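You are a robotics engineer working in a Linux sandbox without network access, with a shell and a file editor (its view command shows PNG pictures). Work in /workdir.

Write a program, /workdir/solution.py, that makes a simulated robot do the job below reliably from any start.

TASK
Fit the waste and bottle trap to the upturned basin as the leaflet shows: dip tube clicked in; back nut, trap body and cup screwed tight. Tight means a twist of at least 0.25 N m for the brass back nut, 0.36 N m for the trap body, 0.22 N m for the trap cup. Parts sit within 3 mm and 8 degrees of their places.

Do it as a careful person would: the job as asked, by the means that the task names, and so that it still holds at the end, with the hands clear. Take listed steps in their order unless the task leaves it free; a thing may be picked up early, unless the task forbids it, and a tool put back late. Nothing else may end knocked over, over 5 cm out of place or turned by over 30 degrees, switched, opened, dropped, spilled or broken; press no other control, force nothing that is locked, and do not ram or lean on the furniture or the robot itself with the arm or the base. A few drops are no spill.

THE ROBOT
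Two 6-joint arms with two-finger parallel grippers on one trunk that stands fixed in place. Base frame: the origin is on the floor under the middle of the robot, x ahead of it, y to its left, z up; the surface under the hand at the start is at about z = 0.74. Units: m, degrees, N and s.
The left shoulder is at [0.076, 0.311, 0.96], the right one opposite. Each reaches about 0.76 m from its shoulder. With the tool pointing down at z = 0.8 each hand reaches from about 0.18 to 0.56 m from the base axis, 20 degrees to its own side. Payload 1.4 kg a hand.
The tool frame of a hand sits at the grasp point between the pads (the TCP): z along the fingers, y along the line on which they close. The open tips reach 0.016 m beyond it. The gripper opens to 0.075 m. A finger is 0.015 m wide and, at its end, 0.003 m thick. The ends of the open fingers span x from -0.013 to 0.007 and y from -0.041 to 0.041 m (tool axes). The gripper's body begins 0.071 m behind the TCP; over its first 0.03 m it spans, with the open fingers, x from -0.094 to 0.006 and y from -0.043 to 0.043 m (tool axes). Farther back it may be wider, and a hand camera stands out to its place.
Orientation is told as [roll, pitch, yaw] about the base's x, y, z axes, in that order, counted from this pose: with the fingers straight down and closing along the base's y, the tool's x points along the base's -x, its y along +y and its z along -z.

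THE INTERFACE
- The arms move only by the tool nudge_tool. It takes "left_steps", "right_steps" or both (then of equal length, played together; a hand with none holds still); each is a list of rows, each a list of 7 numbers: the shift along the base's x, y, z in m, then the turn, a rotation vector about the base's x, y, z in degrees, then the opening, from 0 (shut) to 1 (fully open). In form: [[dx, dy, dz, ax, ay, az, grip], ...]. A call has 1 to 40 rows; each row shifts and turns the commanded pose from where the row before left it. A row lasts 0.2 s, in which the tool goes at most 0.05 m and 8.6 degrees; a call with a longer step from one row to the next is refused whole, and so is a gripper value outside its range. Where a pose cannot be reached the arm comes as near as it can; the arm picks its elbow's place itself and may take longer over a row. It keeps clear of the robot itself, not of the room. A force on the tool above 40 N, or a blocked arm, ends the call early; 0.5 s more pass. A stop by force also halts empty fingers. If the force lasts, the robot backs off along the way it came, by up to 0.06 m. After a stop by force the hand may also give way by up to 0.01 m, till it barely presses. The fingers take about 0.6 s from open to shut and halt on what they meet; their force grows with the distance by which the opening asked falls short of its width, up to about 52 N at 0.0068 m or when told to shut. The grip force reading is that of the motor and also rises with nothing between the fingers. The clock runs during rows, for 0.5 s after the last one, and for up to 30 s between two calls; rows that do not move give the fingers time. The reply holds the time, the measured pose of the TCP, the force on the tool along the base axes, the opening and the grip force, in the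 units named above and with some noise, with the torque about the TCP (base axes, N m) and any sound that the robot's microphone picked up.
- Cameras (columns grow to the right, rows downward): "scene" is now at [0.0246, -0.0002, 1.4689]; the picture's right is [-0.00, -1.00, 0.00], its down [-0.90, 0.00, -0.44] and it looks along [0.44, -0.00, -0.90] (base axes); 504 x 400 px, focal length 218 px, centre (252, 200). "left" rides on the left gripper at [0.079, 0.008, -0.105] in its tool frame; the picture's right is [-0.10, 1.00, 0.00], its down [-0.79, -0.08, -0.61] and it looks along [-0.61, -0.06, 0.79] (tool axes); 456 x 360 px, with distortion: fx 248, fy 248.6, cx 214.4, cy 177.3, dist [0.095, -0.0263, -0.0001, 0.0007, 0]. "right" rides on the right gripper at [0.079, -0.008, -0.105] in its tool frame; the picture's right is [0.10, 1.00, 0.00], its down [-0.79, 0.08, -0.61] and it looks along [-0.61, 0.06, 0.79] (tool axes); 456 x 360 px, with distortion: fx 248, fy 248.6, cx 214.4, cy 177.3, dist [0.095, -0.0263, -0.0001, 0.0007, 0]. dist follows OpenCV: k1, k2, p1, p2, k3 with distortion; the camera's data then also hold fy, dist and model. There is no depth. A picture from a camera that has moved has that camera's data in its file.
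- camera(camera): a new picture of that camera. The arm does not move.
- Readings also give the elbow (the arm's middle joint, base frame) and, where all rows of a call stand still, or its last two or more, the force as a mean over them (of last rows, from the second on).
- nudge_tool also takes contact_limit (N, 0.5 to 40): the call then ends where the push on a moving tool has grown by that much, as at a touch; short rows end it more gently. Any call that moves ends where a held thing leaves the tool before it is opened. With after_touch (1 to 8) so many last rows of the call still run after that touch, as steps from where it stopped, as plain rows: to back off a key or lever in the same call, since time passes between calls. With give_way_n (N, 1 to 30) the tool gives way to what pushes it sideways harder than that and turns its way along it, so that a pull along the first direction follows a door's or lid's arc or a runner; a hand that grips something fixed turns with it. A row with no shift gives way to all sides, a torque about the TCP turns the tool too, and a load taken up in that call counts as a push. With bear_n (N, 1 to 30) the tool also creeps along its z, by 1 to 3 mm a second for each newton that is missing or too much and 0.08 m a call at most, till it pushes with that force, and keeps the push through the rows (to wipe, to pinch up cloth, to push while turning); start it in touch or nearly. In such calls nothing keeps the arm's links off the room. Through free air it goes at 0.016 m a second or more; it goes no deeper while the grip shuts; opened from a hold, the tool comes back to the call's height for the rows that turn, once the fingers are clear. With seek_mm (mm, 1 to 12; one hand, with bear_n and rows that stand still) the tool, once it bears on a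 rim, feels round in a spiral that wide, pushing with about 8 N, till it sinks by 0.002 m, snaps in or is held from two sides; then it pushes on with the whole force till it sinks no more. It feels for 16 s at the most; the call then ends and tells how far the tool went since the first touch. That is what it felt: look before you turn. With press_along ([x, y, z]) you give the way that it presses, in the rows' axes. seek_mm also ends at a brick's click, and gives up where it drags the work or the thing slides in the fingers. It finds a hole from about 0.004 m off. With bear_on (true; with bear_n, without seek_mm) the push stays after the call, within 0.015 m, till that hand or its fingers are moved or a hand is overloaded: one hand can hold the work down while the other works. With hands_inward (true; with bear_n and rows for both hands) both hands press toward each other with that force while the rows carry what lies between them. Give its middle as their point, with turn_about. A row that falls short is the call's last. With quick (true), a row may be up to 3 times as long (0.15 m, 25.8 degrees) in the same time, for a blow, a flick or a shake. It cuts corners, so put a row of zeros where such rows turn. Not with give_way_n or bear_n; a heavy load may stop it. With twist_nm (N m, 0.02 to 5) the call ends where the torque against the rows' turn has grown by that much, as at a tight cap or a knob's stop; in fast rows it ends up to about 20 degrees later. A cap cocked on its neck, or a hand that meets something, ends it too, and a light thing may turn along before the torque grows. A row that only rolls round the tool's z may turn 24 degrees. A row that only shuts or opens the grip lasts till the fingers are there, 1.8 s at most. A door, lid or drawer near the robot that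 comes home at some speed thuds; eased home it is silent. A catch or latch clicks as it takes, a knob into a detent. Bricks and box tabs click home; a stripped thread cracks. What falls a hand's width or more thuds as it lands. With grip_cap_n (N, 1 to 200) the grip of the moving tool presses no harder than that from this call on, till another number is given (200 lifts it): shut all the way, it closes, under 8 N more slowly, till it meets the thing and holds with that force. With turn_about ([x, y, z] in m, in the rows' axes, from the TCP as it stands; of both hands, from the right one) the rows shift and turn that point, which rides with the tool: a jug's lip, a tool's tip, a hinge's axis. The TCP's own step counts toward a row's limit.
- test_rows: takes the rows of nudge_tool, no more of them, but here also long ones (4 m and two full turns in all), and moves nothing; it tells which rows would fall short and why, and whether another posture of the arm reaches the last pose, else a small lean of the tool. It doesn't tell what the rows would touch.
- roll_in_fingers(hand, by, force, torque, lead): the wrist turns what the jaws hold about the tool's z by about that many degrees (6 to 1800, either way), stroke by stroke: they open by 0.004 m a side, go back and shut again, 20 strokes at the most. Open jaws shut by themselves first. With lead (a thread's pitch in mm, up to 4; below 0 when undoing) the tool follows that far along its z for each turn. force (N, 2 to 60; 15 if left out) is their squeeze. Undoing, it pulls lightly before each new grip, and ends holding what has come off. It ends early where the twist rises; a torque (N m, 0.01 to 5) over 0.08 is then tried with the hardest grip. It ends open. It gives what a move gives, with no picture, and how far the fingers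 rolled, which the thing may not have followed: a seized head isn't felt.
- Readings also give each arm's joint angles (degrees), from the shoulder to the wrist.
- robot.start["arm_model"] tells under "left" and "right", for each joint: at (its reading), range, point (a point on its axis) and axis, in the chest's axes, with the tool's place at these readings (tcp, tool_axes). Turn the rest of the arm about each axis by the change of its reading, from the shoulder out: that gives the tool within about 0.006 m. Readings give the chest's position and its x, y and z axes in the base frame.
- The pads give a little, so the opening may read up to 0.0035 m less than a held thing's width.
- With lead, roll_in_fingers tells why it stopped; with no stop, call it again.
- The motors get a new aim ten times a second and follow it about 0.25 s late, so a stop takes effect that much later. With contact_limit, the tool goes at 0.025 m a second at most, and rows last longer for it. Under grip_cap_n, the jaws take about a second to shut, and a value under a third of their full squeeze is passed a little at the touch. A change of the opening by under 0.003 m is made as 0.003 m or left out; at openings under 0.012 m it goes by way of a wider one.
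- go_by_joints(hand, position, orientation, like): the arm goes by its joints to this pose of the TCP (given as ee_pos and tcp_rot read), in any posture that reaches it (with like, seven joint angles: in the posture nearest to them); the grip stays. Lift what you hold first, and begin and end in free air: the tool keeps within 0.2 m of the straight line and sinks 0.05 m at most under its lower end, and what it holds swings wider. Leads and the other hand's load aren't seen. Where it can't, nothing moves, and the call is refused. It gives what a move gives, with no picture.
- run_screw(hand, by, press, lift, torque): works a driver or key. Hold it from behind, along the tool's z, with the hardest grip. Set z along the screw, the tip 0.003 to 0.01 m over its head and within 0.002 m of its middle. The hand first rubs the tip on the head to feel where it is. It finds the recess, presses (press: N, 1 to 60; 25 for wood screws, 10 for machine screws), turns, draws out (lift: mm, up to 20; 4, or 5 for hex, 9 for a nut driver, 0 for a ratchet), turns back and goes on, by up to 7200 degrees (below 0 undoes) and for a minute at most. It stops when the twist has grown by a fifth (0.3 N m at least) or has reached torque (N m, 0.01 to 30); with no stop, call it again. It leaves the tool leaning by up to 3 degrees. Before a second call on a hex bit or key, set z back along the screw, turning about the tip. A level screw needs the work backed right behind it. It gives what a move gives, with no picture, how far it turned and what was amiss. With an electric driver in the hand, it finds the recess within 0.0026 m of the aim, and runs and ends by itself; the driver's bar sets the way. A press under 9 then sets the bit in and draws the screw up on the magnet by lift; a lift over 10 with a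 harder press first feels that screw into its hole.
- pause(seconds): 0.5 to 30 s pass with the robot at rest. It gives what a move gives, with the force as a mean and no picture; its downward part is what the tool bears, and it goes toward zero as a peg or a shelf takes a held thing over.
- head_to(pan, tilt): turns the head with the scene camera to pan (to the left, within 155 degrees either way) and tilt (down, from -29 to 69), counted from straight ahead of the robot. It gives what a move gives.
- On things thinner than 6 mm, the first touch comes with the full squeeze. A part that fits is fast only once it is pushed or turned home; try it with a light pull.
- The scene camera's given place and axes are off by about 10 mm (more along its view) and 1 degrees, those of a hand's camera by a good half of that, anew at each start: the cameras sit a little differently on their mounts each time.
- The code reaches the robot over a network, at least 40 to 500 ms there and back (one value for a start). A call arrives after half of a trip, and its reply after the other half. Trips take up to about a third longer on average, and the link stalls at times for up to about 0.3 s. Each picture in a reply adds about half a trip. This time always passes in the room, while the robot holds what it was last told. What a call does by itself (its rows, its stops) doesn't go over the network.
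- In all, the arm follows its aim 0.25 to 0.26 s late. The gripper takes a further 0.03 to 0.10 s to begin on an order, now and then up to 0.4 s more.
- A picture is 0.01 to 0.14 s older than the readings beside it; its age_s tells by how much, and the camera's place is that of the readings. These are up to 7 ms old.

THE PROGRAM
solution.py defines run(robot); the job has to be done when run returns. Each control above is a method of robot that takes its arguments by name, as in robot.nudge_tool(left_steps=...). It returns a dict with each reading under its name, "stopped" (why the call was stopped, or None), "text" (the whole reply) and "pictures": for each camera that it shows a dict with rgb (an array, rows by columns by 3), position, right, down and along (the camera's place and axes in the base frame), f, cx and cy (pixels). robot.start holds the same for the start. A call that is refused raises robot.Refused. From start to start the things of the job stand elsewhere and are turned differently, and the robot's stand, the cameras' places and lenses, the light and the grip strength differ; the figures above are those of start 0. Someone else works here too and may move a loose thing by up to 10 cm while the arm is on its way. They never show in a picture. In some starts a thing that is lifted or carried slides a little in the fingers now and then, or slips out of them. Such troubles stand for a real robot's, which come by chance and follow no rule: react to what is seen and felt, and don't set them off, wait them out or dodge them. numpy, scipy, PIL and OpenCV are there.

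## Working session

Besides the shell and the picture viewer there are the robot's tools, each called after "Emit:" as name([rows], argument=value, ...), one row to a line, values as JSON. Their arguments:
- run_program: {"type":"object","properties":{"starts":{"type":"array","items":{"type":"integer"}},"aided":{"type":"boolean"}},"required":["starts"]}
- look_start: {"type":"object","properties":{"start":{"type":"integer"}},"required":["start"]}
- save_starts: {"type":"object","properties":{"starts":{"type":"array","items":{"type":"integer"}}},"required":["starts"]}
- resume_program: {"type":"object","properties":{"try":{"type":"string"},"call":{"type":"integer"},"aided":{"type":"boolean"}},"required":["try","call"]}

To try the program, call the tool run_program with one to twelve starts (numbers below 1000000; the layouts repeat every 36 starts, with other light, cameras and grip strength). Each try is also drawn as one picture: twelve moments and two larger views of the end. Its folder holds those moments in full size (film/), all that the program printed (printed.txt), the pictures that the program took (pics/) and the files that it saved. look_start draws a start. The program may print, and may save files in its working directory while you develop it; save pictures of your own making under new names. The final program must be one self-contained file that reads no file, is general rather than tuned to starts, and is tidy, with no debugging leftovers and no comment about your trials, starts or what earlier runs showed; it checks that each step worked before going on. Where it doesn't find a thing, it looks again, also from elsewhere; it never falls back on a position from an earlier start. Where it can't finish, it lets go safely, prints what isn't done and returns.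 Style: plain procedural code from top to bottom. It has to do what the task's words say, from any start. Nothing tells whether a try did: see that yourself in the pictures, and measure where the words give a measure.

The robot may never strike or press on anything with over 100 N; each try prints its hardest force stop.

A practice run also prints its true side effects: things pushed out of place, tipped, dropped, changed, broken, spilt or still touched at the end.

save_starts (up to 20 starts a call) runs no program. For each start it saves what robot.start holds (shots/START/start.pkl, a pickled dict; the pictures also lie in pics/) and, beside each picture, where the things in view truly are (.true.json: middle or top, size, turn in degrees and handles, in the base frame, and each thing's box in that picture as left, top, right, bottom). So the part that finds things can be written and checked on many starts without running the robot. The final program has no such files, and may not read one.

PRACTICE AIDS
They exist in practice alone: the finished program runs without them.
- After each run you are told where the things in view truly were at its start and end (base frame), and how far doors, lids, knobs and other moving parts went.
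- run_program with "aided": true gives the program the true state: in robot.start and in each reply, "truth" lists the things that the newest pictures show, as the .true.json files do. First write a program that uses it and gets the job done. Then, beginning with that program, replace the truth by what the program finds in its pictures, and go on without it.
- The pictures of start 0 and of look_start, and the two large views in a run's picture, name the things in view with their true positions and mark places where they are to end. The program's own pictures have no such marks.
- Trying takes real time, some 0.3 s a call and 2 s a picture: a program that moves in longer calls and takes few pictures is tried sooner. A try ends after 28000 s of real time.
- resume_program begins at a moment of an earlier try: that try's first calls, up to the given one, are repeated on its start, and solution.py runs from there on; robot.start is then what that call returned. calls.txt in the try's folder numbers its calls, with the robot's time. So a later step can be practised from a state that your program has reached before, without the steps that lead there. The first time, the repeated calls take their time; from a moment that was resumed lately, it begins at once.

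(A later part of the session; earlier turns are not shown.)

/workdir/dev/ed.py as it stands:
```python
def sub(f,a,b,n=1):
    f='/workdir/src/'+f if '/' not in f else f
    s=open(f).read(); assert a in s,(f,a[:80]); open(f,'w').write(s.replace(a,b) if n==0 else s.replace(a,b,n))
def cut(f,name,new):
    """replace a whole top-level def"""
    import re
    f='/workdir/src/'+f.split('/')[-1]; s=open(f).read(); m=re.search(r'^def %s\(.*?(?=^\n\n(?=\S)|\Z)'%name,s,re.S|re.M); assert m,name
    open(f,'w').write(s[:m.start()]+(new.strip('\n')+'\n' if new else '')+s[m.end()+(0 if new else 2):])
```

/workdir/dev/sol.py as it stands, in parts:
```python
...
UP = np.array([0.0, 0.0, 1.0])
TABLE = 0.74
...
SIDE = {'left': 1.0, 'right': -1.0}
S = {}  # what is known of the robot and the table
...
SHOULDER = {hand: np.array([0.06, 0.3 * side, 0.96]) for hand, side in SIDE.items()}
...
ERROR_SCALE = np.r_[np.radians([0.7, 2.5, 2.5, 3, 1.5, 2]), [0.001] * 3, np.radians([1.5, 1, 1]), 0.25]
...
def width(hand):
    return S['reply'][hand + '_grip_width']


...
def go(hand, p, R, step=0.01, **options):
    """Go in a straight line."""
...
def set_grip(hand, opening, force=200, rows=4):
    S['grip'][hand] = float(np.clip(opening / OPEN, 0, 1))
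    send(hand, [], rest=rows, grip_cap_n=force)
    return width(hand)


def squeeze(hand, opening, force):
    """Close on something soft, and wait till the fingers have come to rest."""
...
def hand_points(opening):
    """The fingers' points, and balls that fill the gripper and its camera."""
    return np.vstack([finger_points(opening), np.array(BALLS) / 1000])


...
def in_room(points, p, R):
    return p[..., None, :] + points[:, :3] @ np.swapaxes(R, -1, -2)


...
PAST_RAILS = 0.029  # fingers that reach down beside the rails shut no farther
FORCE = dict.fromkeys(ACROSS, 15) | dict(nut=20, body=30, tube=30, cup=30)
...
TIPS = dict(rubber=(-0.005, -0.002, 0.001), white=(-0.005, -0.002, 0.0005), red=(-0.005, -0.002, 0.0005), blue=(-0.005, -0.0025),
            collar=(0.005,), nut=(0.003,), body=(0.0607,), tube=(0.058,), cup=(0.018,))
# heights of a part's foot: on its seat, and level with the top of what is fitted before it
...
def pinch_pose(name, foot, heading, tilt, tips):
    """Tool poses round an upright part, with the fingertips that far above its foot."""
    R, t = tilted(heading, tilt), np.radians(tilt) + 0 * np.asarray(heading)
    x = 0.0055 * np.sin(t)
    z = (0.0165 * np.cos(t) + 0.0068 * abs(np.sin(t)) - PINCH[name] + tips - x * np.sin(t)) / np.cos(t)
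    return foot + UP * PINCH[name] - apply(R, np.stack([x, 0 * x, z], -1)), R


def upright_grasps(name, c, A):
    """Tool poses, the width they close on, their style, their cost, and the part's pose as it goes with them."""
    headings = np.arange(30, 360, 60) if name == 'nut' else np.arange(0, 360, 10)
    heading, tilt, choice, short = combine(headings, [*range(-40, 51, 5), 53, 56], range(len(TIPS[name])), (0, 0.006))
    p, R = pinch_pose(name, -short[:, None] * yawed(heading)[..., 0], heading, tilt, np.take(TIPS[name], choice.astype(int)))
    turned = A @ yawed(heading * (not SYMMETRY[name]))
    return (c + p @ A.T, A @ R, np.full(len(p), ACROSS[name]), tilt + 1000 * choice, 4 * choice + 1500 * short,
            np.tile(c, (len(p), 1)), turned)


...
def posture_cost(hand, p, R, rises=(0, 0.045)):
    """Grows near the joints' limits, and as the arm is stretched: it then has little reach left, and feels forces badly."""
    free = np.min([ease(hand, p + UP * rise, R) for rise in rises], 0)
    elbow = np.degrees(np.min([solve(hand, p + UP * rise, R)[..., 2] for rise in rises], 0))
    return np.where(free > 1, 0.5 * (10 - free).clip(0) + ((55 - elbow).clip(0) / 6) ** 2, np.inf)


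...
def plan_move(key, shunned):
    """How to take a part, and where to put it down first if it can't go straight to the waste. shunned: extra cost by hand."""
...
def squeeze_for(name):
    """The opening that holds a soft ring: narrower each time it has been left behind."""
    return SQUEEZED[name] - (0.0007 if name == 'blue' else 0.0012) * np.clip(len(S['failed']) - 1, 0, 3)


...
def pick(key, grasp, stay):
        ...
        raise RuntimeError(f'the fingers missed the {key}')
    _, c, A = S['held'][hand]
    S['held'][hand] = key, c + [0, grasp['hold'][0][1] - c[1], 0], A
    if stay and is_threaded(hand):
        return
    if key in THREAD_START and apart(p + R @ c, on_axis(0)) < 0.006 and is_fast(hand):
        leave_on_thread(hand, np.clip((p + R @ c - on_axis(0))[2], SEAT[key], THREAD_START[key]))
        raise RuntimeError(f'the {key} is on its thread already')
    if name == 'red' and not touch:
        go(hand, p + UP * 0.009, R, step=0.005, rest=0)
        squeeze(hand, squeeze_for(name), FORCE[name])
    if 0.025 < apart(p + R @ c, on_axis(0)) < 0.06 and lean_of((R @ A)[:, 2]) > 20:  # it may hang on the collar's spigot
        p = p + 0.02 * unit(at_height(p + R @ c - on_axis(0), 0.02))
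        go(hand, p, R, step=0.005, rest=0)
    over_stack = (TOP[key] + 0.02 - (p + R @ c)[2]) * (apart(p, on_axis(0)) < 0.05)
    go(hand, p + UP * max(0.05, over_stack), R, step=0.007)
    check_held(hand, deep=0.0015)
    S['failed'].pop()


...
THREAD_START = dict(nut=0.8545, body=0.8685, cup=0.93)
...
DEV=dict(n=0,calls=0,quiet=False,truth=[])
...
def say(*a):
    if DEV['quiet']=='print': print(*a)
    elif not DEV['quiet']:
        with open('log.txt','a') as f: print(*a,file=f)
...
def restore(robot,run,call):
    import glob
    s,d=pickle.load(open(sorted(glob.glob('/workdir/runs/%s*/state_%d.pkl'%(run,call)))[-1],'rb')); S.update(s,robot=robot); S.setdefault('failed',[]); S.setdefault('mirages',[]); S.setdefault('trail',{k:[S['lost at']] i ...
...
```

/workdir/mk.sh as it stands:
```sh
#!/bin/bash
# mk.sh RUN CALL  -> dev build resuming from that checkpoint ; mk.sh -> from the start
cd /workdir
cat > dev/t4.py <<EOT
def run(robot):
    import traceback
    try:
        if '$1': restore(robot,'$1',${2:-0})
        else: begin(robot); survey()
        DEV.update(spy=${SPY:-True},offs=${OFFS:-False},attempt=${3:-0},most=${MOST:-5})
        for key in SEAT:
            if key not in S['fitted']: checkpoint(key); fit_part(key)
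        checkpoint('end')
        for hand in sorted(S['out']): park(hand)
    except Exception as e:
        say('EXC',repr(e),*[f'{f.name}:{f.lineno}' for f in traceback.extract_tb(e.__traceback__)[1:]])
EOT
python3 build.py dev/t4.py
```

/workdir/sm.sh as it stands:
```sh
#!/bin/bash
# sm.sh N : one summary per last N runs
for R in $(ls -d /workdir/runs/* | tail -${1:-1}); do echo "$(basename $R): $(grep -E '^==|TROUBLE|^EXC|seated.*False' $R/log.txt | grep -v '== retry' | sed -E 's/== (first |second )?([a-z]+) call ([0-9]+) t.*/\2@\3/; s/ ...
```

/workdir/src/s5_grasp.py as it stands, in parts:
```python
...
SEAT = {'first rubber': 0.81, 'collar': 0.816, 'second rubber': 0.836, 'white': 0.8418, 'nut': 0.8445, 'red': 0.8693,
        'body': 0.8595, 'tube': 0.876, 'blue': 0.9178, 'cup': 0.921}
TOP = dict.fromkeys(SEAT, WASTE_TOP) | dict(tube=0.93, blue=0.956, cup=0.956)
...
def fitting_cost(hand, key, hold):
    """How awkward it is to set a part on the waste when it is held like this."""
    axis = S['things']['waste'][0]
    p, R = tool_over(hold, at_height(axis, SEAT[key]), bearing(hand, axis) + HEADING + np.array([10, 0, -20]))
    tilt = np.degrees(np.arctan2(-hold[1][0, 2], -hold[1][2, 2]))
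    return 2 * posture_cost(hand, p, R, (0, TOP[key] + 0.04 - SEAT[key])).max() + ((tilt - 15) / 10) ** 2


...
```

```bash
cd /workdir; python3 - <<'E'
import sys; sys.path.insert(0,'dev')
from ed import *
sub('s6_handle.py','''    if name == 'red' and not touch:
        go(hand, p + UP * 0.009, R, step=0.005, rest=0)
        squeeze(hand, squeeze_for(name), FORCE[name])
''','''    for rise in (0.009, 0.014, 0.019) if name == 'red' and not touch else ():
        go(hand, p + UP * rise, R, step=0.005, rest=0)
        if squeeze(hand, squeeze_for(name), FORCE[name]) < squeeze_for(name) + 0.0016:
            break
        say('  rails', width(hand))  # dev
        set_grip(hand, PAST_RAILS, FORCE[name])  # the fingers were still beside the rails
''')
E
./mk.sh; sed -n 62,76p src/s1_arm.py; cd dev; cat > g3.py <<'E'
from sol import *
DEV['quiet']=True
for name in ('cup','nut','collar'):
  for tips in {'cup':(0.018,0.026,0.03),'nut':(0.003,0.001),'collar':(0.005,0.011)}[name]:
    out=[]
    for tilt in (40,45,50,56,60,64,68):
        S['errors']={h:0*ERROR_SCALE for h in SIDE}
        d=np.arange(0.55,0.8,0.002)
        foot=np.c_[SHOULDER['right'][0]+d,0*d-0.311,0*d+TABLE]
        p,R=pinch_pose(name,foot,0*d,tilt,tips)
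        ok=np.isfinite(posture_cost('right',p,R)); c=posture_cost('right',p,R)
        X=in_room(hand_points(0.075),p[0],R[0]); low=(X[:,2]-hand_points(0.075)[:,3])[hand_points(0.075)[:,3]>0].min()-TABLE
        out.append('%d: %.3f c%.0f low %.0f'%(tilt,d[ok].max(),c[ok][-1],low*1e3))
    print(name,tips,' | '.join(out))
E
python3 g3.py; grep -h "plan" ../runs/082_start27/log.txt | tail -3;  grep -h "cup" ../runs/082_start27/log.txt | head
```

```text
    return p * [1, 1, 0] + np.asarray(z)[..., None] * UP


def combine(*values):
    """Every combination of the given values, as one flat array for each."""
    return [grid.ravel() for grid in np.meshgrid(*[np.asarray(v, float) for v in values])]


# ---------------------------------------------------------------- arm model

DOWN_POSE = np.diag([-1.0, 1.0, -1.0])
SHOULDER = {hand: np.array([0.06, 0.3 * side, 0.96]) for hand, side in SIDE.items()}
UPPER, FORE, FORE_BEND, WRIST = 0.264, np.hypot(0.245, 0.06), np.arctan2(0.06, 0.245), 0.074
ROLL_TO_TCP = np.array([0.044, 0.0, 0.1663])
Q_LOW = np.radians([-148, -88, 24, -88, 2, -118])
cup 0.018 40: 0.650 c27 low 56 | 45: 0.668 c22 low 44 | 50: 0.686 c23 low 31 | 56: 0.706 c27 low 15 | 60: 0.716 c27 low 4 | 64: 0.724 c29 low -6 | 68: 0.728 c25 low -17
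cup 0.026 40: 0.656 c29 low 64 | 45: 0.676 c26 low 52 | 50: 0.696 c28 low 39 | 56: 0.716 c22 low 23 | 60: 0.730 c26 low 12 | 64: 0.740 c25 low 2 | 68: 0.748 c22 low -9
cup 0.03 40: 0.658 c26 low 68 | 45: 0.680 c28 low 56 | 50: 0.700 c26 low 43 | 56: 0.722 c23 low 27 | 60: 0.736 c23 low 16 | 64: 0.748 c23 low 6 | 68: 0.760 c29 low -5
nut 0.003 40: 0.656 c25 low 41 | 45: 0.676 c25 low 29 | 50: 0.694 c24 low 16 | 56: 0.714 c27 low -0 | 60: 0.724 c25 low -11 | 64: 0.732 c22 low -21 | 68: 0.740 c26 low -32
nut 0.001 40: 0.654 c23 low 39 | 45: 0.674 c25 low 27 | 50: 0.692 c25 low 14 | 56: 0.710 c23 low -2 | 60: 0.720 c24 low -13 | 64: 0.728 c23 low -23 | 68: 0.734 c23 low -34
collar 0.005 40: 0.654 c26 low 43 | 45: 0.674 c28 low 31 | 50: 0.692 c28 low 18 | 56: 0.710 c25 low 2 | 60: 0.720 c26 low -9 | 64: 0.728 c25 low -19 | 68: 0.734 c25 low -30
collar 0.011 40: 0.658 c25 low 49 | 45: 0.678 c23 low 37 | 50: 0.698 c25 low 24 | 56: 0.720 c29 low 8 | 60: 0.730 c23 low -3 | 64: 0.740 c22 low -13 | 68: 0.750 c27 low -24
 plan cup right cost 110/62 tilt 50 hd 101 -> [523.2 -406.2] lying
 plan cup right cost 104/56 tilt 50 hd 101 -> [523.2 -406.2] lying
 plan cup right cost 102/54 tilt 50 hd 101 -> [523.2 -406.2] lying
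  seen 10 cup 0.78 1.00 raw z 731.2 lean 4.0 [717.2 -220.5 738.9] {off 3 1 -1 y-173/0}
== cup call 701 t1832 10:42 cpu 79
 plan cup right cost 13/1 tilt 50 hd 3
  NOT seen 143 cup 0.08 0.43 None {off -71 42 -1 y-172/9}
 find again cup [717.2 -220.5 738.9]
  seen 144 cup 0.38 0.87 raw z 776.9 lean 87.0 [745.8 -277.7 776.9] {off -29 9 6 y-172/83}
 plan cup right cost 88/38 tilt 48 hd -98 -> [524.0 -200.0] lying
  NOT seen 145 cup 0.29 0.94 None {off -29 9 6 y-172/83}
 find again cup [756.1 -278.2 770.0] [717.2 -220.5 738.9]
  seen 146 cup 0.73 0.94 raw z 736.3 lean 1.4 [790.2 -257.2 739.3] {off 2 6 -1 y-172/1}
```

```bash
cd /workdir; python3 - <<'E'
import sys; sys.path.insert(0,'dev')
from ed import *
sub('s5_grasp.py',"tube=(0.058,), cup=(0.018,))","tube=(0.058,), cup=(0.018, 0.025))")
sub('s5_grasp.py',"[*range(-40, 51, 5), 53, 56], range(len(TIPS[name])), (0, 0.006))","[*range(-40, 51, 5), 53, 56, 59, 62], range(len(TIPS[name])), (0, 0.006, 0.01))")
E
SPY=False MOST=7 ./mk.sh; cd dev; cat d6.py | head -30; cat > g4.py <<'E'
from sol import *
DEV['quiet']='print'
restore(None,'082_start27',701); DEV['quiet']='print'
for c in ([0.7902,-0.2572],[0.80,-0.26],[0.81,-0.26]):
    S['things']['cup']=np.r_[c,TABLE],np.eye(3)
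    t=time.time(); g,pl=plan_move('cup',dict(left=0,right=0)); print(c,g and g['hold'][0],time.time()-t)
E
python3 g4.py
```

```text
import sys,glob; sys.path.insert(0,'/workdir/dev')
from sol import *
import sol
from truth import truth
def setup(s):
    T=truth(s); S.clear(); S.update(mount={h:(np.array([0.079,0,-0.105]),None) for h in SIDE},things={},held={},fitted=[],failed=[],errors={h:np.zeros(12) for h in SIDE}); th=S['things']
    A=yawed(T['white']['yaw']); S['board']=(np.r_[T['white']['centre'][:2],TABLE]+A[:,1]*ROW,A)
    for k,pl in ON_BOARD.items(): th[k]=at_height(S['board'][0]+A[:,:2]@pl,RAIL_TOP),np.eye(3)
    th['basin']=th['waste']=(np.r_[T['basin']['centre'][:2],WASTE_TOP],np.eye(3))
    for n in LOOSE:
        if n not in T: continue
        c=np.array(T[n]['centre']); y=T[n]['yaw']
        if n=='tube': th[n]=lying_at(n,c,y+90)
        elif n=='body': th[n]=lying_at(n,c-yawed(y)[:,0]*0.0142,y-90)
        else: th[n]=at_height(c-yawed(y)[:,0]*0.0115*(n=='collar'),TABLE),yawed(y)
    S['clutter']=[(np.ones(GRID.shape[:2]),0.8)]; S['edge']=(GRID[...,0]-0.2).clip(0)*(GRID[...,1]>-0.5)*(GRID[...,0]<0.62)
if __name__=='__main__':
  for s in map(int,sys.argv[1:]):
    setup(s); out=[]; t0=time.time()
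    for key in SEAT:
        if key not in S['things']: out.append(key+':?'); continue
        o=''
        for k in range(4):
            L=[]; sol.say=lambda *a:L.extend(a)
            try: g,place=plan_move(key,dict(left=0,right=0))
            except RuntimeError: o+='X'; break
            w=L[3].split(); o+='%s%s@%s'%(g['hand'][0].upper(),w[1].split('/')[0],w[3])
            if not place: break
            o+='~' if is_lying(kind(key),place[1]) else '^'; S['things'][key]=tuple(place)
        out.append(key[:3]+':'+o); S['things'].pop(key)
 plan cup right cost 49/26 tilt 62 hd -3
[0.7902, -0.2572] [0.0268 0.     0.0322] 0.13883757591247559
 plan cup right cost 67/45 tilt 62 hd -3
[0.8, -0.26] [0.0249 0.     0.0357] 0.13399720191955566
[0.81, -0.26] None 0.11702299118041992
```

```bash
cd /workdir; python3 - <<'E'
import sys; sys.path.insert(0,'dev')
from ed import *
sub('s5_grasp.py',"    return 2 * posture_cost(hand, p, R, (0, TOP[key] + 0.04 - SEAT[key])).max() + ((tilt - 15) / 10) ** 2",
"""    awkward = ((tilt - 15) / 10) ** 2 + 3 * max(0, tilt - 50) * (key in THREAD_START)
    return awkward + 2 * posture_cost(hand, p, R, (0, TOP[key] + 0.04 - SEAT[key])).max()""")
E
SPY=False MOST=7 ./mk.sh; cd dev; python3 g4.py
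```

```text
 plan cup right cost 41/26 tilt 62 hd -3 -> [340.0 -100.0] up
[0.7902, -0.2572] [0.0268 0.     0.0322] 0.15303969383239746
 plan cup right cost 59/45 tilt 62 hd -3 -> [340.0 -100.0] up
[0.8, -0.26] [0.0249 0.     0.0357] 0.14652776718139648
[0.81, -0.26] None 0.12804031372070312
```

Emit:
run_program(starts=[33,34,0,2,4,21,22,23,27,29,31,32], aided=true)

```text
start 33: the program ran to its end; ended at 1909 s after 764 calls; force stops 0; side effects: none; picture: runs/084_start33/film.png
truly, at the start (base frame, m): upturned steel basin middle [0.43, 0.09, 0.806], turned -90.0 degrees; thick rubber washer middle [0.305, 0.508, 0.757], turned -76.0 degrees; grey overflow collar middle [0.284, -0.173, 0.75], turned -103.0 degrees; thick rubber washer middle [0.35, 0.333, 0.757], turned -76.0 degrees; white plastic washer middle [0.328, 0.421, 0.755], turned -76.0 degrees; small red washer middle [0.429, 0.395, 0.755], turned -76.0 degrees; blue sealing ring middle [0.404, 0.492, 0.756], turned -76.0 degrees; brass back nut middle [0.264, -0.367, 0.745], turned 65.0 degrees; trap body middle [0.224, 0.016, 0.766], turned 107.0 degrees; grey dip tube middle [0.549, -0.108, 0.756], turned -156.0 degrees; trap cup middle [0.451, -0.232, 0.764], turned -16.0 degrees; washer board middle [0.372, 0.432, 0.747], turned -76.0 degrees
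truly, at the end (base frame, m): upturned steel basin middle [0.427, 0.088, 0.806], turned -94.0 degrees; grey overflow collar middle [0.429, 0.077, 0.826], turned -78.0 degrees; blue sealing ring middle [0.427, 0.088, 0.92], turned -41.0 degrees; brass back nut middle [0.427, 0.088, 0.85], turned -164.0 degrees; trap body middle [0.417, 0.098, 0.895], turned 132.0 degrees; trap cup middle [0.427, 0.088, 0.945], turned -11.0 degrees; blue taped plastic pipe middle [0.368, -0.515, 0.792], turned -90.0 degrees; red taped copper pipe middle [0.368, -0.565, 0.792], turned -90.0 degrees; grey blanking plug middle [0.368, -0.615, 0.769], turned -90.0 degrees; long copper pipe middle [0.432, -0.515, 0.804], turned -90.0 degrees; long plastic pipe middle [0.432, -0.565, 0.804], turned -90.0 degrees; washer board middle [0.377, 0.432, 0.747], turned -76.0 degrees; pipe stand middle [0.4, -0.59, 0.753], turned -90.0 degrees; red taped plastic pipe middle [0.432, -0.615, 0.786], turned -90.0 degrees

start 34: the program ran to its end; ended at 562 s after 224 calls; force stops 0; side effects: none; picture: runs/084_start34/film.png
truly, at the start (base frame, m): upturned steel basin middle [0.402, -0.057, 0.806], turned -99.0 degrees; thick rubber washer middle [0.452, 0.378, 0.757], turned -113.0 degrees; grey overflow collar middle [0.656, -0.202, 0.75], turned 160.0 degrees; thick rubber washer middle [0.382, 0.212, 0.757], turned -113.0 degrees; white plastic washer middle [0.417, 0.295, 0.755], turned -113.0 degrees; small red washer middle [0.483, 0.213, 0.755], turned -113.0 degrees; blue sealing ring middle [0.521, 0.305, 0.756], turned -113.0 degrees; brass back nut middle [0.241, -0.281, 0.745], turned -114.0 degrees; trap body middle [0.535, -0.398, 0.766],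 turned -3.0 degrees; grey dip tube middle [0.433, -0.285, 0.756], turned -149.0 degrees; trap cup middle [0.267, -0.377, 0.764], turned 104.0 degrees; washer board middle [0.46, 0.277, 0.747], turned -113.0 degrees; thread tape spool middle [0.35, 0.72, 0.748], turned -90.0 degrees
truly, at the end (base frame, m): upturned steel basin middle [0.402, -0.057, 0.806], turned -99.0 degrees; thick rubber washer middle [0.455, 0.391, 0.757], turned -113.0 degrees; grey overflow collar middle [0.392, -0.056, 0.826], turned 174.0 degrees; white plastic washer middle [0.418, 0.304, 0.755], turned -113.0 degrees; small red washer middle [0.484, 0.225, 0.755], turned -114.0 degrees; blue sealing ring middle [0.523, 0.316, 0.756], turned -113.0 degrees; brass back nut middle [0.241, -0.281, 0.745], turned -114.0 degrees; trap body middle [0.535, -0.398, 0.766], turned -3.0 degrees; grey dip tube middle [0.433, -0.285, 0.756], turned -149.0 degrees; trap cup middle [0.267, -0.377, 0.764], turned 104.0 degrees; washer board middle [0.462, 0.291, 0.747], turned -113.0 degrees; trap leaflet middle [0.74, 0.204, 0.873], turned -89.0 degrees; blue taped plastic pipe middle [0.368, -0.665, 0.792], turned -90.0 degrees; red taped copper pipe middle [0.368, -0.715, 0.792], turned -90.0 degrees; long copper pipe middle [0.432, -0.665, 0.804], turned -90.0 degrees; long plastic pipe middle [0.432, -0.715, 0.804], turned -90.0 degrees

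start 0: the program ran to its end; ended at 2041 s after 790 calls; force stops 0; side effects: none; picture: runs/084_start0/film.png
truly, at the start (base frame, m): upturned steel basin middle [0.422, 0.043, 0.806], turned -89.0 degrees; thick rubber washer middle [0.347, 0.449, 0.757], turned -87.0 degrees; grey overflow collar middle [0.349, -0.194, 0.75], turned 37.0 degrees; thick rubber washer middle [0.356, 0.269, 0.757], turned -87.0 degrees; white plastic washer middle [0.351, 0.359, 0.755], turned -87.0 degrees; small red washer middle [0.446, 0.313, 0.755], turned -87.0 degrees; blue sealing ring middle [0.441, 0.413, 0.756], turned -87.0 degrees; brass back nut middle [0.208, -0.005, 0.745], turned -32.0 degrees; trap body middle [0.466, -0.178, 0.766], turned -84.0 degrees; grey dip tube middle [0.359, -0.393, 0.756], turned -20.0 degrees; trap cup middle [0.473, -0.427, 0.764], turned -47.0 degrees; washer board middle [0.397, 0.361, 0.747], turned -87.0 degrees
truly, at the end (base frame, m): upturned steel basin middle [0.419, 0.055, 0.806], turned -96.0 degrees; thick rubber washer middle [0.419, 0.055, 0.839], turned 145.0 degrees; grey overflow collar middle [0.427, 0.063, 0.826], turned 43.0 degrees; thick rubber washer middle [0.42, 0.055, 0.813], turned -84.0 degrees; white plastic washer middle [0.419, 0.054, 0.843], turned 152.0 degrees; blue sealing ring middle [0.447, 0.41, 0.756], turned -79.0 degrees; brass back nut middle [0.419, 0.055, 0.85], turned -70.0 degrees; trap body middle [0.433, 0.059, 0.895], turned 17.0 degrees; grey dip tube middle [0.419, 0.055, 0.916], turned -67.0 degrees; trap cup middle [0.473, -0.427, 0.764], turned -47.0 degrees; washer board middle [0.398, 0.361, 0.747], turned -87.0 degrees

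start 2: the program ran to its end; ended at 2518 s after 941 calls; force stops 0; side effects: none; picture: runs/084_start2/film.png
truly, at the start (base frame, m): upturned steel basin middle [0.48, -0.015, 0.806], turned -5.0 degrees; thick rubber washer middle [0.465, 0.395, 0.757], turned -65.0 degrees; grey overflow collar middle [0.761, -0.215, 0.75], turned 129.0 degrees; thick rubber washer middle [0.54, 0.231, 0.757], turned -65.0 degrees; white plastic washer middle [0.502, 0.313, 0.755], turned -65.0 degrees; blue sealing ring middle [0.565, 0.397, 0.756], turned -65.0 degrees; brass back nut middle [0.443, -0.452, 0.745], turned 179.0 degrees; trap body middle [0.536, -0.242, 0.766], turned 36.0 degrees; grey dip tube middle [0.696, -0.076, 0.756], turned -94.0 degrees; trap cup middle [0.548, -0.47, 0.764], turned -141.0 degrees; blue taped plastic pipe middle [0.518, -0.615, 0.792], turned -90.0 degrees; washer board middle [0.544, 0.332, 0.747], turned -65.0 degrees; long copper pipe middle [0.582, -0.615, 0.804], turned -90.0 degrees; long plastic pipe middle [0.582, -0.665, 0.804], turned -90.0 degrees; pipe stand middle [0.55, -0.69, 0.753], turned -90.0 degrees
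truly, at the end (base frame, m): upturned steel basin middle [0.47, -0.014, 0.806], turned -9.0 degrees; thick rubber washer middle [0.47, -0.014, 0.839], turned -79.0 degrees; grey overflow collar middle [0.46, -0.009, 0.826], turned 147.0 degrees; thick rubber washer middle [0.469, -0.015, 0.813], turned -72.0 degrees; white plastic washer middle [0.47, -0.015, 0.843], turned -92.0 degrees; blue sealing ring middle [0.47, -0.014, 0.92], turned -93.0 degrees; brass back nut middle [0.47, -0.014, 0.85], turned -117.0 degrees; trap body middle [0.462, -0.026, 0.895], turned -124.0 degrees; grey dip tube middle [0.47, -0.014, 0.916], turned -54.0 degrees; trap cup middle [0.47, -0.014, 0.945], turned -73.0 degrees

start 4: the program ran to its end; ended at 1885 s after 692 calls; force stops 0; side effects: none; picture: runs/084_start4/film.png
truly, at the start (base frame, m): upturned steel basin middle [0.62, -0.152, 0.806], turned -14.0 degrees; thick rubber washer middle [0.351, 0.461, 0.757], turned -115.0 degrees; grey overflow collar middle [0.351, -0.443, 0.75], turned 47.0 degrees; thick rubber washer middle [0.273, 0.298, 0.757], turned -115.0 degrees; white plastic washer middle [0.312, 0.38, 0.755], turned -115.0 degrees; small red washer middle [0.373, 0.295, 0.755], turned -115.0 degrees; blue sealing ring middle [0.416, 0.385, 0.756], turned -115.0 degrees; brass back nut middle [0.257, -0.334, 0.745], turned 80.0 degrees; trap body middle [0.506, -0.396, 0.766], turned 105.0 degrees; grey dip tube middle [0.372, -0.111, 0.756], turned 60.0 degrees; trap cup middle [0.234, -0.114, 0.764], turned 76.0 degrees; washer board middle [0.353, 0.36, 0.747], turned -115.0 degrees; blue taped plastic pipe middle [0.368, -0.565, 0.792], turned -90.0 degrees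; long copper pipe middle [0.432, -0.565, 0.804], turned -90.0 degrees; trap leaflet middle [0.646, 0.316, 0.873], turned -89.0 degrees; red taped copper pipe middle [0.368, -0.615, 0.792], turned -90.0 degrees
truly, at the end (base frame, m): upturned steel basin middle [0.621, -0.152, 0.806], turned -12.0 degrees; thick rubber washer middle [0.622, -0.152, 0.839], turned 136.0 degrees; grey overflow collar middle [0.631, -0.144, 0.826], turned 41.0 degrees; thick rubber washer middle [0.621, -0.152, 0.813], turned 179.0 degrees; white plastic washer middle [0.621, -0.152, 0.843], turned 76.0 degrees; small red washer middle [0.621, -0.204, 0.81], turned -130.0 degrees; blue sealing ring middle [0.416, 0.385, 0.756], turned -116.0 degrees; brass back nut middle [0.621, -0.152, 0.85], turned -164.0 degrees; trap body middle [0.506, -0.396, 0.766], turned 105.0 degrees; grey dip tube middle [0.372, -0.111, 0.756], turned 60.0 degrees; trap cup middle [0.234, -0.114, 0.764], turned 76.0 degrees; washer board middle [0.353, 0.359, 0.747], turned -116.0 degrees; long copper pipe middle [0.432, -0.565, 0.804], turned -90.0 degrees; pipe set leaflet middle [0.689, -0.62, 0.873], turned -90.0 degrees; blue taped plastic pipe middle [0.368, -0.565, 0.792], turned -90.0 degrees; long plastic pipe middle [0.432, -0.615, 0.804], turned -90.0 degrees

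start 21: the program ran to its end; ended at 2435 s after 909 calls; force stops 0; side effects: none; picture: runs/084_start21/film.png
truly, at the start (base frame, m): upturned steel basin middle [0.48, 0.09, 0.806], turned -90.0 degrees; thick rubber washer middle [0.39, 0.529, 0.757], turned -109.0 degrees; grey overflow collar middle [0.286, 0.205, 0.75], turned 29.0 degrees; thick rubber washer middle [0.331, 0.358, 0.757], turned -109.0 degrees; white plastic washer middle [0.36, 0.443, 0.755], turned -109.0 degrees; small red washer middle [0.431, 0.366, 0.755], turned -109.0 degrees; blue sealing ring middle [0.464, 0.461, 0.756], turned -109.0 degrees; brass back nut middle [0.321, -0.317, 0.745], turned -107.0 degrees; trap body middle [0.738, -0.055, 0.766], turned 67.0 degrees; grey dip tube middle [0.501, -0.374, 0.756], turned 74.0 degrees; trap cup middle [0.641, -0.2, 0.764], turned 163.0 degrees; blue taped plastic pipe middle [0.418, -0.515, 0.792], turned -90.0 degrees; red taped copper pipe middle [0.418, -0.565, 0.792], turned -90.0 degrees; washer board middle [0.404, 0.428, 0.747], turned -109.0 degrees; long plastic pipe middle [0.482, -0.565, 0.804], turned -90.0 degrees; grey blanking plug middle [0.418, -0.615, 0.769], turned -90.0 degrees
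truly, at the end (base frame, m): upturned steel basin middle [0.476, 0.072, 0.806], turned -87.0 degrees; grey overflow collar middle [0.475, 0.083, 0.826], turned 93.0 degrees; blue sealing ring middle [0.476, 0.072, 0.92], turned -142.0 degrees; brass back nut middle [0.476, 0.072, 0.85], turned 18.0 degrees; trap body middle [0.491, 0.071, 0.895], turned -4.0 degrees; trap cup middle [0.476, 0.072, 0.945], turned -158.0 degrees; blue taped plastic pipe middle [0.418, -0.515, 0.792], turned -90.0 degrees; red taped copper pipe middle [0.418, -0.565, 0.792], turned -90.0 degrees; grey blanking plug middle [0.418, -0.615, 0.769], turned -90.0 degrees; long copper pipe middle [0.482, -0.515, 0.804], turned -90.0 degrees; long plastic pipe middle [0.482, -0.565, 0.804], turned -90.0 degrees; washer board middle [0.405, 0.43, 0.747], turned -109.0 degrees; pipe stand middle [0.45, -0.59, 0.753], turned -90.0 degrees; red taped plastic pipe middle [0.482, -0.615, 0.786], turned -90.0 degrees

start 22: the program ran to its end; ended at 777 s after 273 calls; force stops 0; side effects: none; picture: runs/084_start22/film.png
truly, at the start (base frame, m): upturned steel basin middle [0.355, 0.149, 0.806], turned -85.0 degrees; thick rubber washer middle [0.294, 0.542, 0.757], turned -85.0 degrees; grey overflow collar middle [0.434, -0.111, 0.75], turned 18.0 degrees; thick rubber washer middle [0.309, 0.362, 0.757], turned -85.0 degrees; white plastic washer middle [0.302, 0.452, 0.755], turned -85.0 degrees; small red washer middle [0.398, 0.41, 0.755], turned -85.0 degrees; blue sealing ring middle [0.389, 0.509, 0.756], turned -85.0 degrees; brass back nut middle [0.256, -0.305, 0.745], turned 40.0 degrees; trap body middle [0.578, -0.056, 0.766], turned 0.0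 degrees; grey dip tube middle [0.371, -0.301, 0.756], turned -44.0 degrees; trap cup middle [0.686, -0.18, 0.764], turned -152.0 degrees; blue taped plastic pipe middle [0.368, -0.465, 0.792], turned -90.0 degrees; long copper pipe middle [0.432, -0.465, 0.804], turned -90.0 degrees; red taped copper pipe middle [0.368, -0.515, 0.792], turned -90.0 degrees; long plastic pipe middle [0.432, -0.515, 0.804], turned -90.0 degrees; grey blanking plug middle [0.368, -0.565, 0.769], turned -90.0 degrees
truly, at the end (base frame, m): upturned steel basin middle [0.355, 0.149, 0.806], turned -85.0 degrees; thick rubber washer middle [0.356, 0.149, 0.839], turned 168.0 degrees; grey overflow collar middle [0.367, 0.151, 0.826], turned 9.0 degrees; thick rubber washer middle [0.356, 0.149, 0.813], turned 174.0 degrees; white plastic washer middle [0.356, 0.149, 0.843], turned 177.0 degrees; small red washer middle [0.398, 0.41, 0.755], turned -85.0 degrees; blue sealing ring middle [0.389, 0.509, 0.756], turned -85.0 degrees; brass back nut middle [0.342, -0.182, 0.745], turned 95.0 degrees; trap body middle [0.578, -0.056, 0.766], turned 0.0 degrees; grey dip tube middle [0.371, -0.301, 0.756], turned -44.0 degrees; trap cup middle [0.686, -0.18, 0.764], turned -152.0 degrees; washer board middle [0.347, 0.456, 0.747], turned -85.0 degrees; trap leaflet middle [0.701, 0.329, 0.873], turned -78.0 degrees

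start 23: the program ran to its end; ended at 3010 s after 1035 calls; force stops 0; side effects: none; picture: runs/084_start23/film.png
truly, at the start (base frame, m): upturned steel basin middle [0.522, 0.018, 0.806], turned -91.0 degrees; thick rubber washer middle [0.447, 0.464, 0.757], turned -85.0 degrees; grey overflow collar middle [0.723, -0.104, 0.75], turned -154.0 degrees; thick rubber washer middle [0.463, 0.285, 0.757], turned -85.0 degrees; white plastic washer middle [0.455, 0.375, 0.755], turned -85.0 degrees; small red washer middle [0.551, 0.333, 0.755], turned -85.0 degrees; blue sealing ring middle [0.542, 0.433, 0.756], turned -85.0 degrees; brass back nut middle [0.497, -0.434, 0.745], turned -41.0 degrees; trap body middle [0.323, 0.091, 0.766], turned 101.0 degrees; grey dip tube middle [0.409, -0.206, 0.756], turned -155.0 degrees; trap cup middle [0.764, -0.282, 0.764], turned -58.0 degrees; blue taped plastic pipe middle [0.468, -0.565, 0.792], turned -90.0 degrees; red taped copper pipe middle [0.468, -0.615, 0.792], turned -90.0 degrees; long copper pipe middle [0.532, -0.565, 0.804], turned -90.0 degrees; grey blanking plug middle [0.468, -0.665, 0.769], turned -90.0 degrees; washer board middle [0.501, 0.379, 0.747], turned -85.0 degrees
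truly, at the end (base frame, m): upturned steel basin middle [0.517, 0.015, 0.806], turned -91.0 degrees; grey overflow collar middle [0.509, 0.007, 0.826], turned -137.0 degrees; blue sealing ring middle [0.516, 0.015, 0.92], turned 152.0 degrees; brass back nut middle [0.517, 0.015, 0.85], turned 7.0 degrees; trap body middle [0.504, 0.008, 0.895], turned -151.0 degrees; trap cup middle [0.517, 0.015, 0.945], turned -66.0 degrees; blue taped plastic pipe middle [0.468, -0.565, 0.792], turned -90.0 degrees; red taped copper pipe middle [0.468, -0.615, 0.792], turned -90.0 degrees; grey blanking plug middle [0.468, -0.665, 0.769], turned -90.0 degrees

start 27: the program ran to its end; ended at 2726 s after 1029 calls; force stops 0; side effects: none; picture: runs/084_start27/film.png
truly, at the start (base frame, m): upturned steel basin middle [0.486, 0.032, 0.806], turned -18.0 degrees; thick rubber washer middle [0.369, 0.461, 0.757], turned -96.0 degrees; grey overflow collar middle [0.348, -0.212, 0.75], turned 174.0 degrees; thick rubber washer middle [0.35, 0.282, 0.757], turned -96.0 degrees; white plastic washer middle [0.359, 0.372, 0.755], turned -96.0 degrees; small red washer middle [0.445, 0.312, 0.755], turned -96.0 degrees; blue sealing ring middle [0.456, 0.412, 0.756], turned -96.0 degrees; brass back nut middle [0.349, -0.389, 0.745], turned -37.0 degrees; trap body middle [0.491, -0.367, 0.766], turned 37.0 degrees; grey dip tube middle [0.537, -0.185, 0.756], turned -113.0 degrees; trap cup middle [0.714, -0.222, 0.764], turned -173.0 degrees; washer board middle [0.405, 0.367, 0.747], turned -96.0 degrees
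truly, at the end (base frame, m): upturned steel basin middle [0.482, 0.037, 0.806], turned -26.0 degrees; grey overflow collar middle [0.47, 0.038, 0.826], turned 179.0 degrees; blue sealing ring middle [0.482, 0.037, 0.92], turned 107.0 degrees; brass back nut middle [0.482, 0.037, 0.85], turned 62.0 degrees; trap body middle [0.494, 0.045, 0.895], turned 30.0 degrees; trap cup middle [0.482, 0.037, 0.945], turned -160.0 degrees; washer board middle [0.405, 0.367, 0.747], turned -96.0 degrees; blue taped plastic pipe middle [0.468, -0.565, 0.792], turned -90.0 degrees; red taped copper pipe middle [0.468, -0.615, 0.792], turned -90.0 degrees; grey blanking plug middle [0.468, -0.665, 0.769], turned -90.0 degrees

start 29: the program ran to its end; ended at 2157 s after 765 calls; force stops 0; side effects: none; picture: runs/084_start29/film.png
truly, at the start (base frame, m): upturned steel basin middle [0.421, 0.038, 0.806], turned -87.0 degrees; thick rubber washer middle [0.338, 0.435, 0.757], turned -101.0 degrees; grey overflow collar middle [0.259, -0.227, 0.75], turned -128.0 degrees; thick rubber washer middle [0.303, 0.258, 0.757], turned -101.0 degrees; white plastic washer middle [0.321, 0.346, 0.755], turned -101.0 degrees; small red washer middle [0.401, 0.279, 0.755], turned -101.0 degrees; blue sealing ring middle [0.421, 0.378, 0.756], turned -101.0 degrees; brass back nut middle [0.375, -0.228, 0.745], turned 127.0 degrees; trap body middle [0.527, -0.171, 0.766], turned -167.0 degrees; grey dip tube middle [0.479, -0.288, 0.756], turned -80.0 degrees; trap cup middle [0.304, -0.431, 0.764], turned 28.0 degrees; washer board middle [0.366, 0.337, 0.747], turned -101.0 degrees; trap leaflet middle [0.721, 0.199, 0.873], turned -86.0 degrees
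truly, at the end (base frame, m): upturned steel basin middle [0.414, 0.037, 0.806], turned -95.0 degrees; grey overflow collar middle [0.41, 0.027, 0.826], turned -114.0 degrees; blue sealing ring middle [0.414, 0.037, 0.92], turned 150.0 degrees; brass back nut middle [0.414, 0.037, 0.85], turned 129.0 degrees; trap body middle [0.421, 0.049, 0.895], turned 61.0 degrees; trap cup middle [0.414, 0.037, 0.945], turned 133.0 degrees; blue taped plastic pipe middle [0.368, -0.565, 0.792], turned -90.0 degrees; red taped copper pipe middle [0.368, -0.615, 0.792], turned -90.0 degrees; long copper pipe middle [0.432, -0.565, 0.804], turned -90.0 degrees; long plastic pipe middle [0.432, -0.615, 0.804], turned -90.0 degrees; grey blanking plug middle [0.368, -0.665, 0.769], turned -90.0 degrees; washer board middle [0.366, 0.337, 0.747], turned -101.0 degrees; pipe stand middle [0.4, -0.64, 0.753], turned -90.0 degrees; red taped plastic pipe middle [0.432, -0.665, 0.786], turned -90.0 degrees

start 31: the program ran to its end; ended at 2702 s after 932 calls; force stops 0; side effects: none; picture: runs/084_start31/film.png
truly, at the start (base frame, m): upturned steel basin middle [0.421, 0.083, 0.806], turned -92.0 degrees; thick rubber washer middle [0.361, 0.502, 0.757], turned -68.0 degrees; grey overflow collar middle [0.277, -0.355, 0.75], turned -9.0 degrees; thick rubber washer middle [0.428, 0.335, 0.757], turned -68.0 degrees; white plastic washer middle [0.395, 0.418, 0.755], turned -68.0 degrees; small red washer middle [0.499, 0.406, 0.755], turned -68.0 degrees; blue sealing ring middle [0.461, 0.499, 0.756], turned -68.0 degrees; brass back nut middle [0.654, -0.046, 0.745], turned -68.0 degrees; trap body middle [0.382, -0.285, 0.766], turned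 81.0 degrees; grey dip tube middle [0.27, -0.236, 0.756], turned -107.0 degrees; trap cup middle [0.568, -0.185, 0.764], turned -47.0 degrees; washer board middle [0.437, 0.435, 0.747], turned -68.0 degrees; blue taped plastic pipe middle [0.368, -0.515, 0.792], turned -90.0 degrees
truly, at the end (base frame, m): upturned steel basin middle [0.411, 0.059, 0.806], turned -80.0 degrees; grey overflow collar middle [0.422, 0.059, 0.826], turned 6.0 degrees; blue sealing ring middle [0.411, 0.059, 0.92], turned 163.0 degrees; brass back nut middle [0.411, 0.059, 0.85], turned -27.0 degrees; trap body middle [0.407, 0.072, 0.895], turned 107.0 degrees; trap cup middle [0.411, 0.059, 0.945], turned -55.0 degrees; blue taped plastic pipe middle [0.368, -0.515, 0.792], turned -90.0 degrees; red taped copper pipe middle [0.368, -0.565, 0.792], turned -90.0 degrees; grey blanking plug middle [0.368, -0.615, 0.769], turned -90.0 degrees; long copper pipe middle [0.432, -0.515, 0.804], turned -90.0 degrees; long plastic pipe middle [0.432, -0.565, 0.804], turned -90.0 degrees; pipe stand middle [0.4, -0.59, 0.753], turned -90.0 degrees; red taped plastic pipe middle [0.432, -0.615, 0.786], turned -90.0 degrees; washer board middle [0.436, 0.435, 0.747], turned -68.0 degrees

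start 32: the program ran to its end; ended at 2238 s after 842 calls; force stops 1, the hardest at 40 N; side effects: none; picture: runs/084_start32/film.png
truly, at the start (base frame, m): upturned steel basin middle [0.384, 0.09, 0.806], turned -79.0 degrees; thick rubber washer middle [0.357, 0.53, 0.757], turned -100.0 degrees; grey overflow collar middle [0.254, -0.216, 0.75], turned -108.0 degrees; thick rubber washer middle [0.327, 0.353, 0.757], turned -100.0 degrees; white plastic washer middle [0.342, 0.442, 0.755], turned -100.0 degrees; small red washer middle [0.424, 0.377, 0.755], turned -100.0 degrees; blue sealing ring middle [0.441, 0.475, 0.756], turned -100.0 degrees; brass back nut middle [0.364, -0.141, 0.745], turned 148.0 degrees; trap body middle [0.491, -0.365, 0.766], turned -15.0 degrees; grey dip tube middle [0.397, -0.251, 0.756], turned -62.0 degrees; trap cup middle [0.582, -0.192, 0.764], turned 72.0 degrees; washer board middle [0.387, 0.434, 0.747], turned -100.0 degrees; trap leaflet middle [0.675, 0.343, 0.873], turned -96.0 degrees
truly, at the end (base frame, m): upturned steel basin middle [0.379, 0.086, 0.806], turned -83.0 degrees; grey overflow collar middle [0.367, 0.081, 0.826], turned -157.0 degrees; blue sealing ring middle [0.379, 0.086, 0.92], turned 150.0 degrees; brass back nut middle [0.379, 0.086, 0.85], turned 112.0 degrees; trap body middle [0.393, 0.088, 0.895], turned 7.0 degrees; trap cup middle [0.379, 0.086, 0.945], turned 89.0 degrees; blue taped plastic pipe middle [0.368, -0.515, 0.792], turned -90.0 degrees; red taped copper pipe middle [0.368, -0.565, 0.792], turned -90.0 degrees; grey blanking plug middle [0.368, -0.615, 0.769], turned -90.0 degrees; long copper pipe middle [0.432, -0.515, 0.804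], turned -90.0 degrees; washer board middle [0.387, 0.434, 0.747], turned -100.0 degrees; long plastic pipe middle [0.432, -0.565, 0.804], turned -90.0 degrees; pipe stand middle [0.4, -0.59, 0.753], turned -90.0 degrees; red taped plastic pipe middle [0.432, -0.615, 0.786], turned -90.0 degrees
```

```bash
cd /workdir; ./sm.sh 12 700
```

```text
084_start0: rubber@31 collar@63 rubber@90 white@118 nut@146 <hand does not get down to the nut> <nut has slid in the fingers> <nut slipped> red@394 body@431 tube@598 blue@647 2x<blue slipped> <blue was not found> EXC RuntimeError('the blue was not found') fit_part:2326 try_part:2304 take:1770 reach_over:1668 find_again:1818 
084_start2: rubber@31 collar@69 rubber@118 white@150 nut@175 red@369 <red slipped> body@459 <body slipped> tube@669 blue@712 2x<blue slipped> 3x<unseated> cup@792 end@940 
084_start21: rubber@32 collar@65 rubber@93 white@127 nut@151 <unseated> red@324 body@361 <body is out of reach> tube@570 blue@615 <blue slipped> <blue did not go over> <blue slipped> cup@670 <cup did not catch its thread> <unseated> 2x<cup did not catch its thread> end@908 
084_start22: rubber@31 collar@69 rubber@92 white@121 nut@144 <nut slipped> <nut was not found> EXC RuntimeError('the nut was not found') fit_part:2326 try_part:2304 take:1770 reach_over:1668 find_again:1818 
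084_start23: rubber@33 <first rubber did not go over> collar@80 rubber@116 white@145 nut@169 red@430 body@473 <hand does not get down to the body> tube@746 blue@790 cup@830 end@1034 
084_start27: rubber@31 collar@66 rubber@92 white@121 nut@153 red@334 body@373 tube@591 <tube does not go down> blue@771 cup@804 3x<cup did not catch its thread> end@1028 
084_start29: rubber@31 collar@67 rubber@96 white@125 nut@148 red@318 body@355 tube@525 blue@566 cup@606 <cup did not catch its thread> end@764 
084_start31: rubber@31 collar@60 4x<hand does not get down to the collar> <fingers missed the collar> rubber@175 white@215 nut@238 red@410 body@447 tube@638 blue@685 cup@722 3x<cup did not catch its thread> 2x<unseated> end@931 
084_start32: rubber@31 collar@59 rubber@116 white@145 nut@168 <nut slipped> 3x<unseated> red@376 body@411 tube@597 blue@641 cup@675 end@841 
084_start33: rubber@33 collar@62 rubber@93 white@120 nut@145 red@311 <red slipped> body@368 tube@534 blue@579 <blue slipped> cup@630 end@763 
084_start34: rubber@31 collar@61 rubber@87 <second rubber slipped> 3x<second rubber is no longer under the hand> 3x<second rubber slipped> EXC InterruptedError('too many troubles') fit_part:2333 dev_stop:2430 
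084_start4: rubber@31 collar@62 rubber@93 <second rubber did not go over> <second rubber slipped> 3x<unseated> <second rubber is no longer under the hand> white@200 nut@246 <hand does not get down to the nut> <nut slipped> red@555 <red slipped> 3x<unseated> <red slipped> <hand does not get down to the red> 3x<red slipped> <hand does not get down to the red> EXC InterruptedError('too many troubles') fit_part:2333 dev_stop:2430 
```

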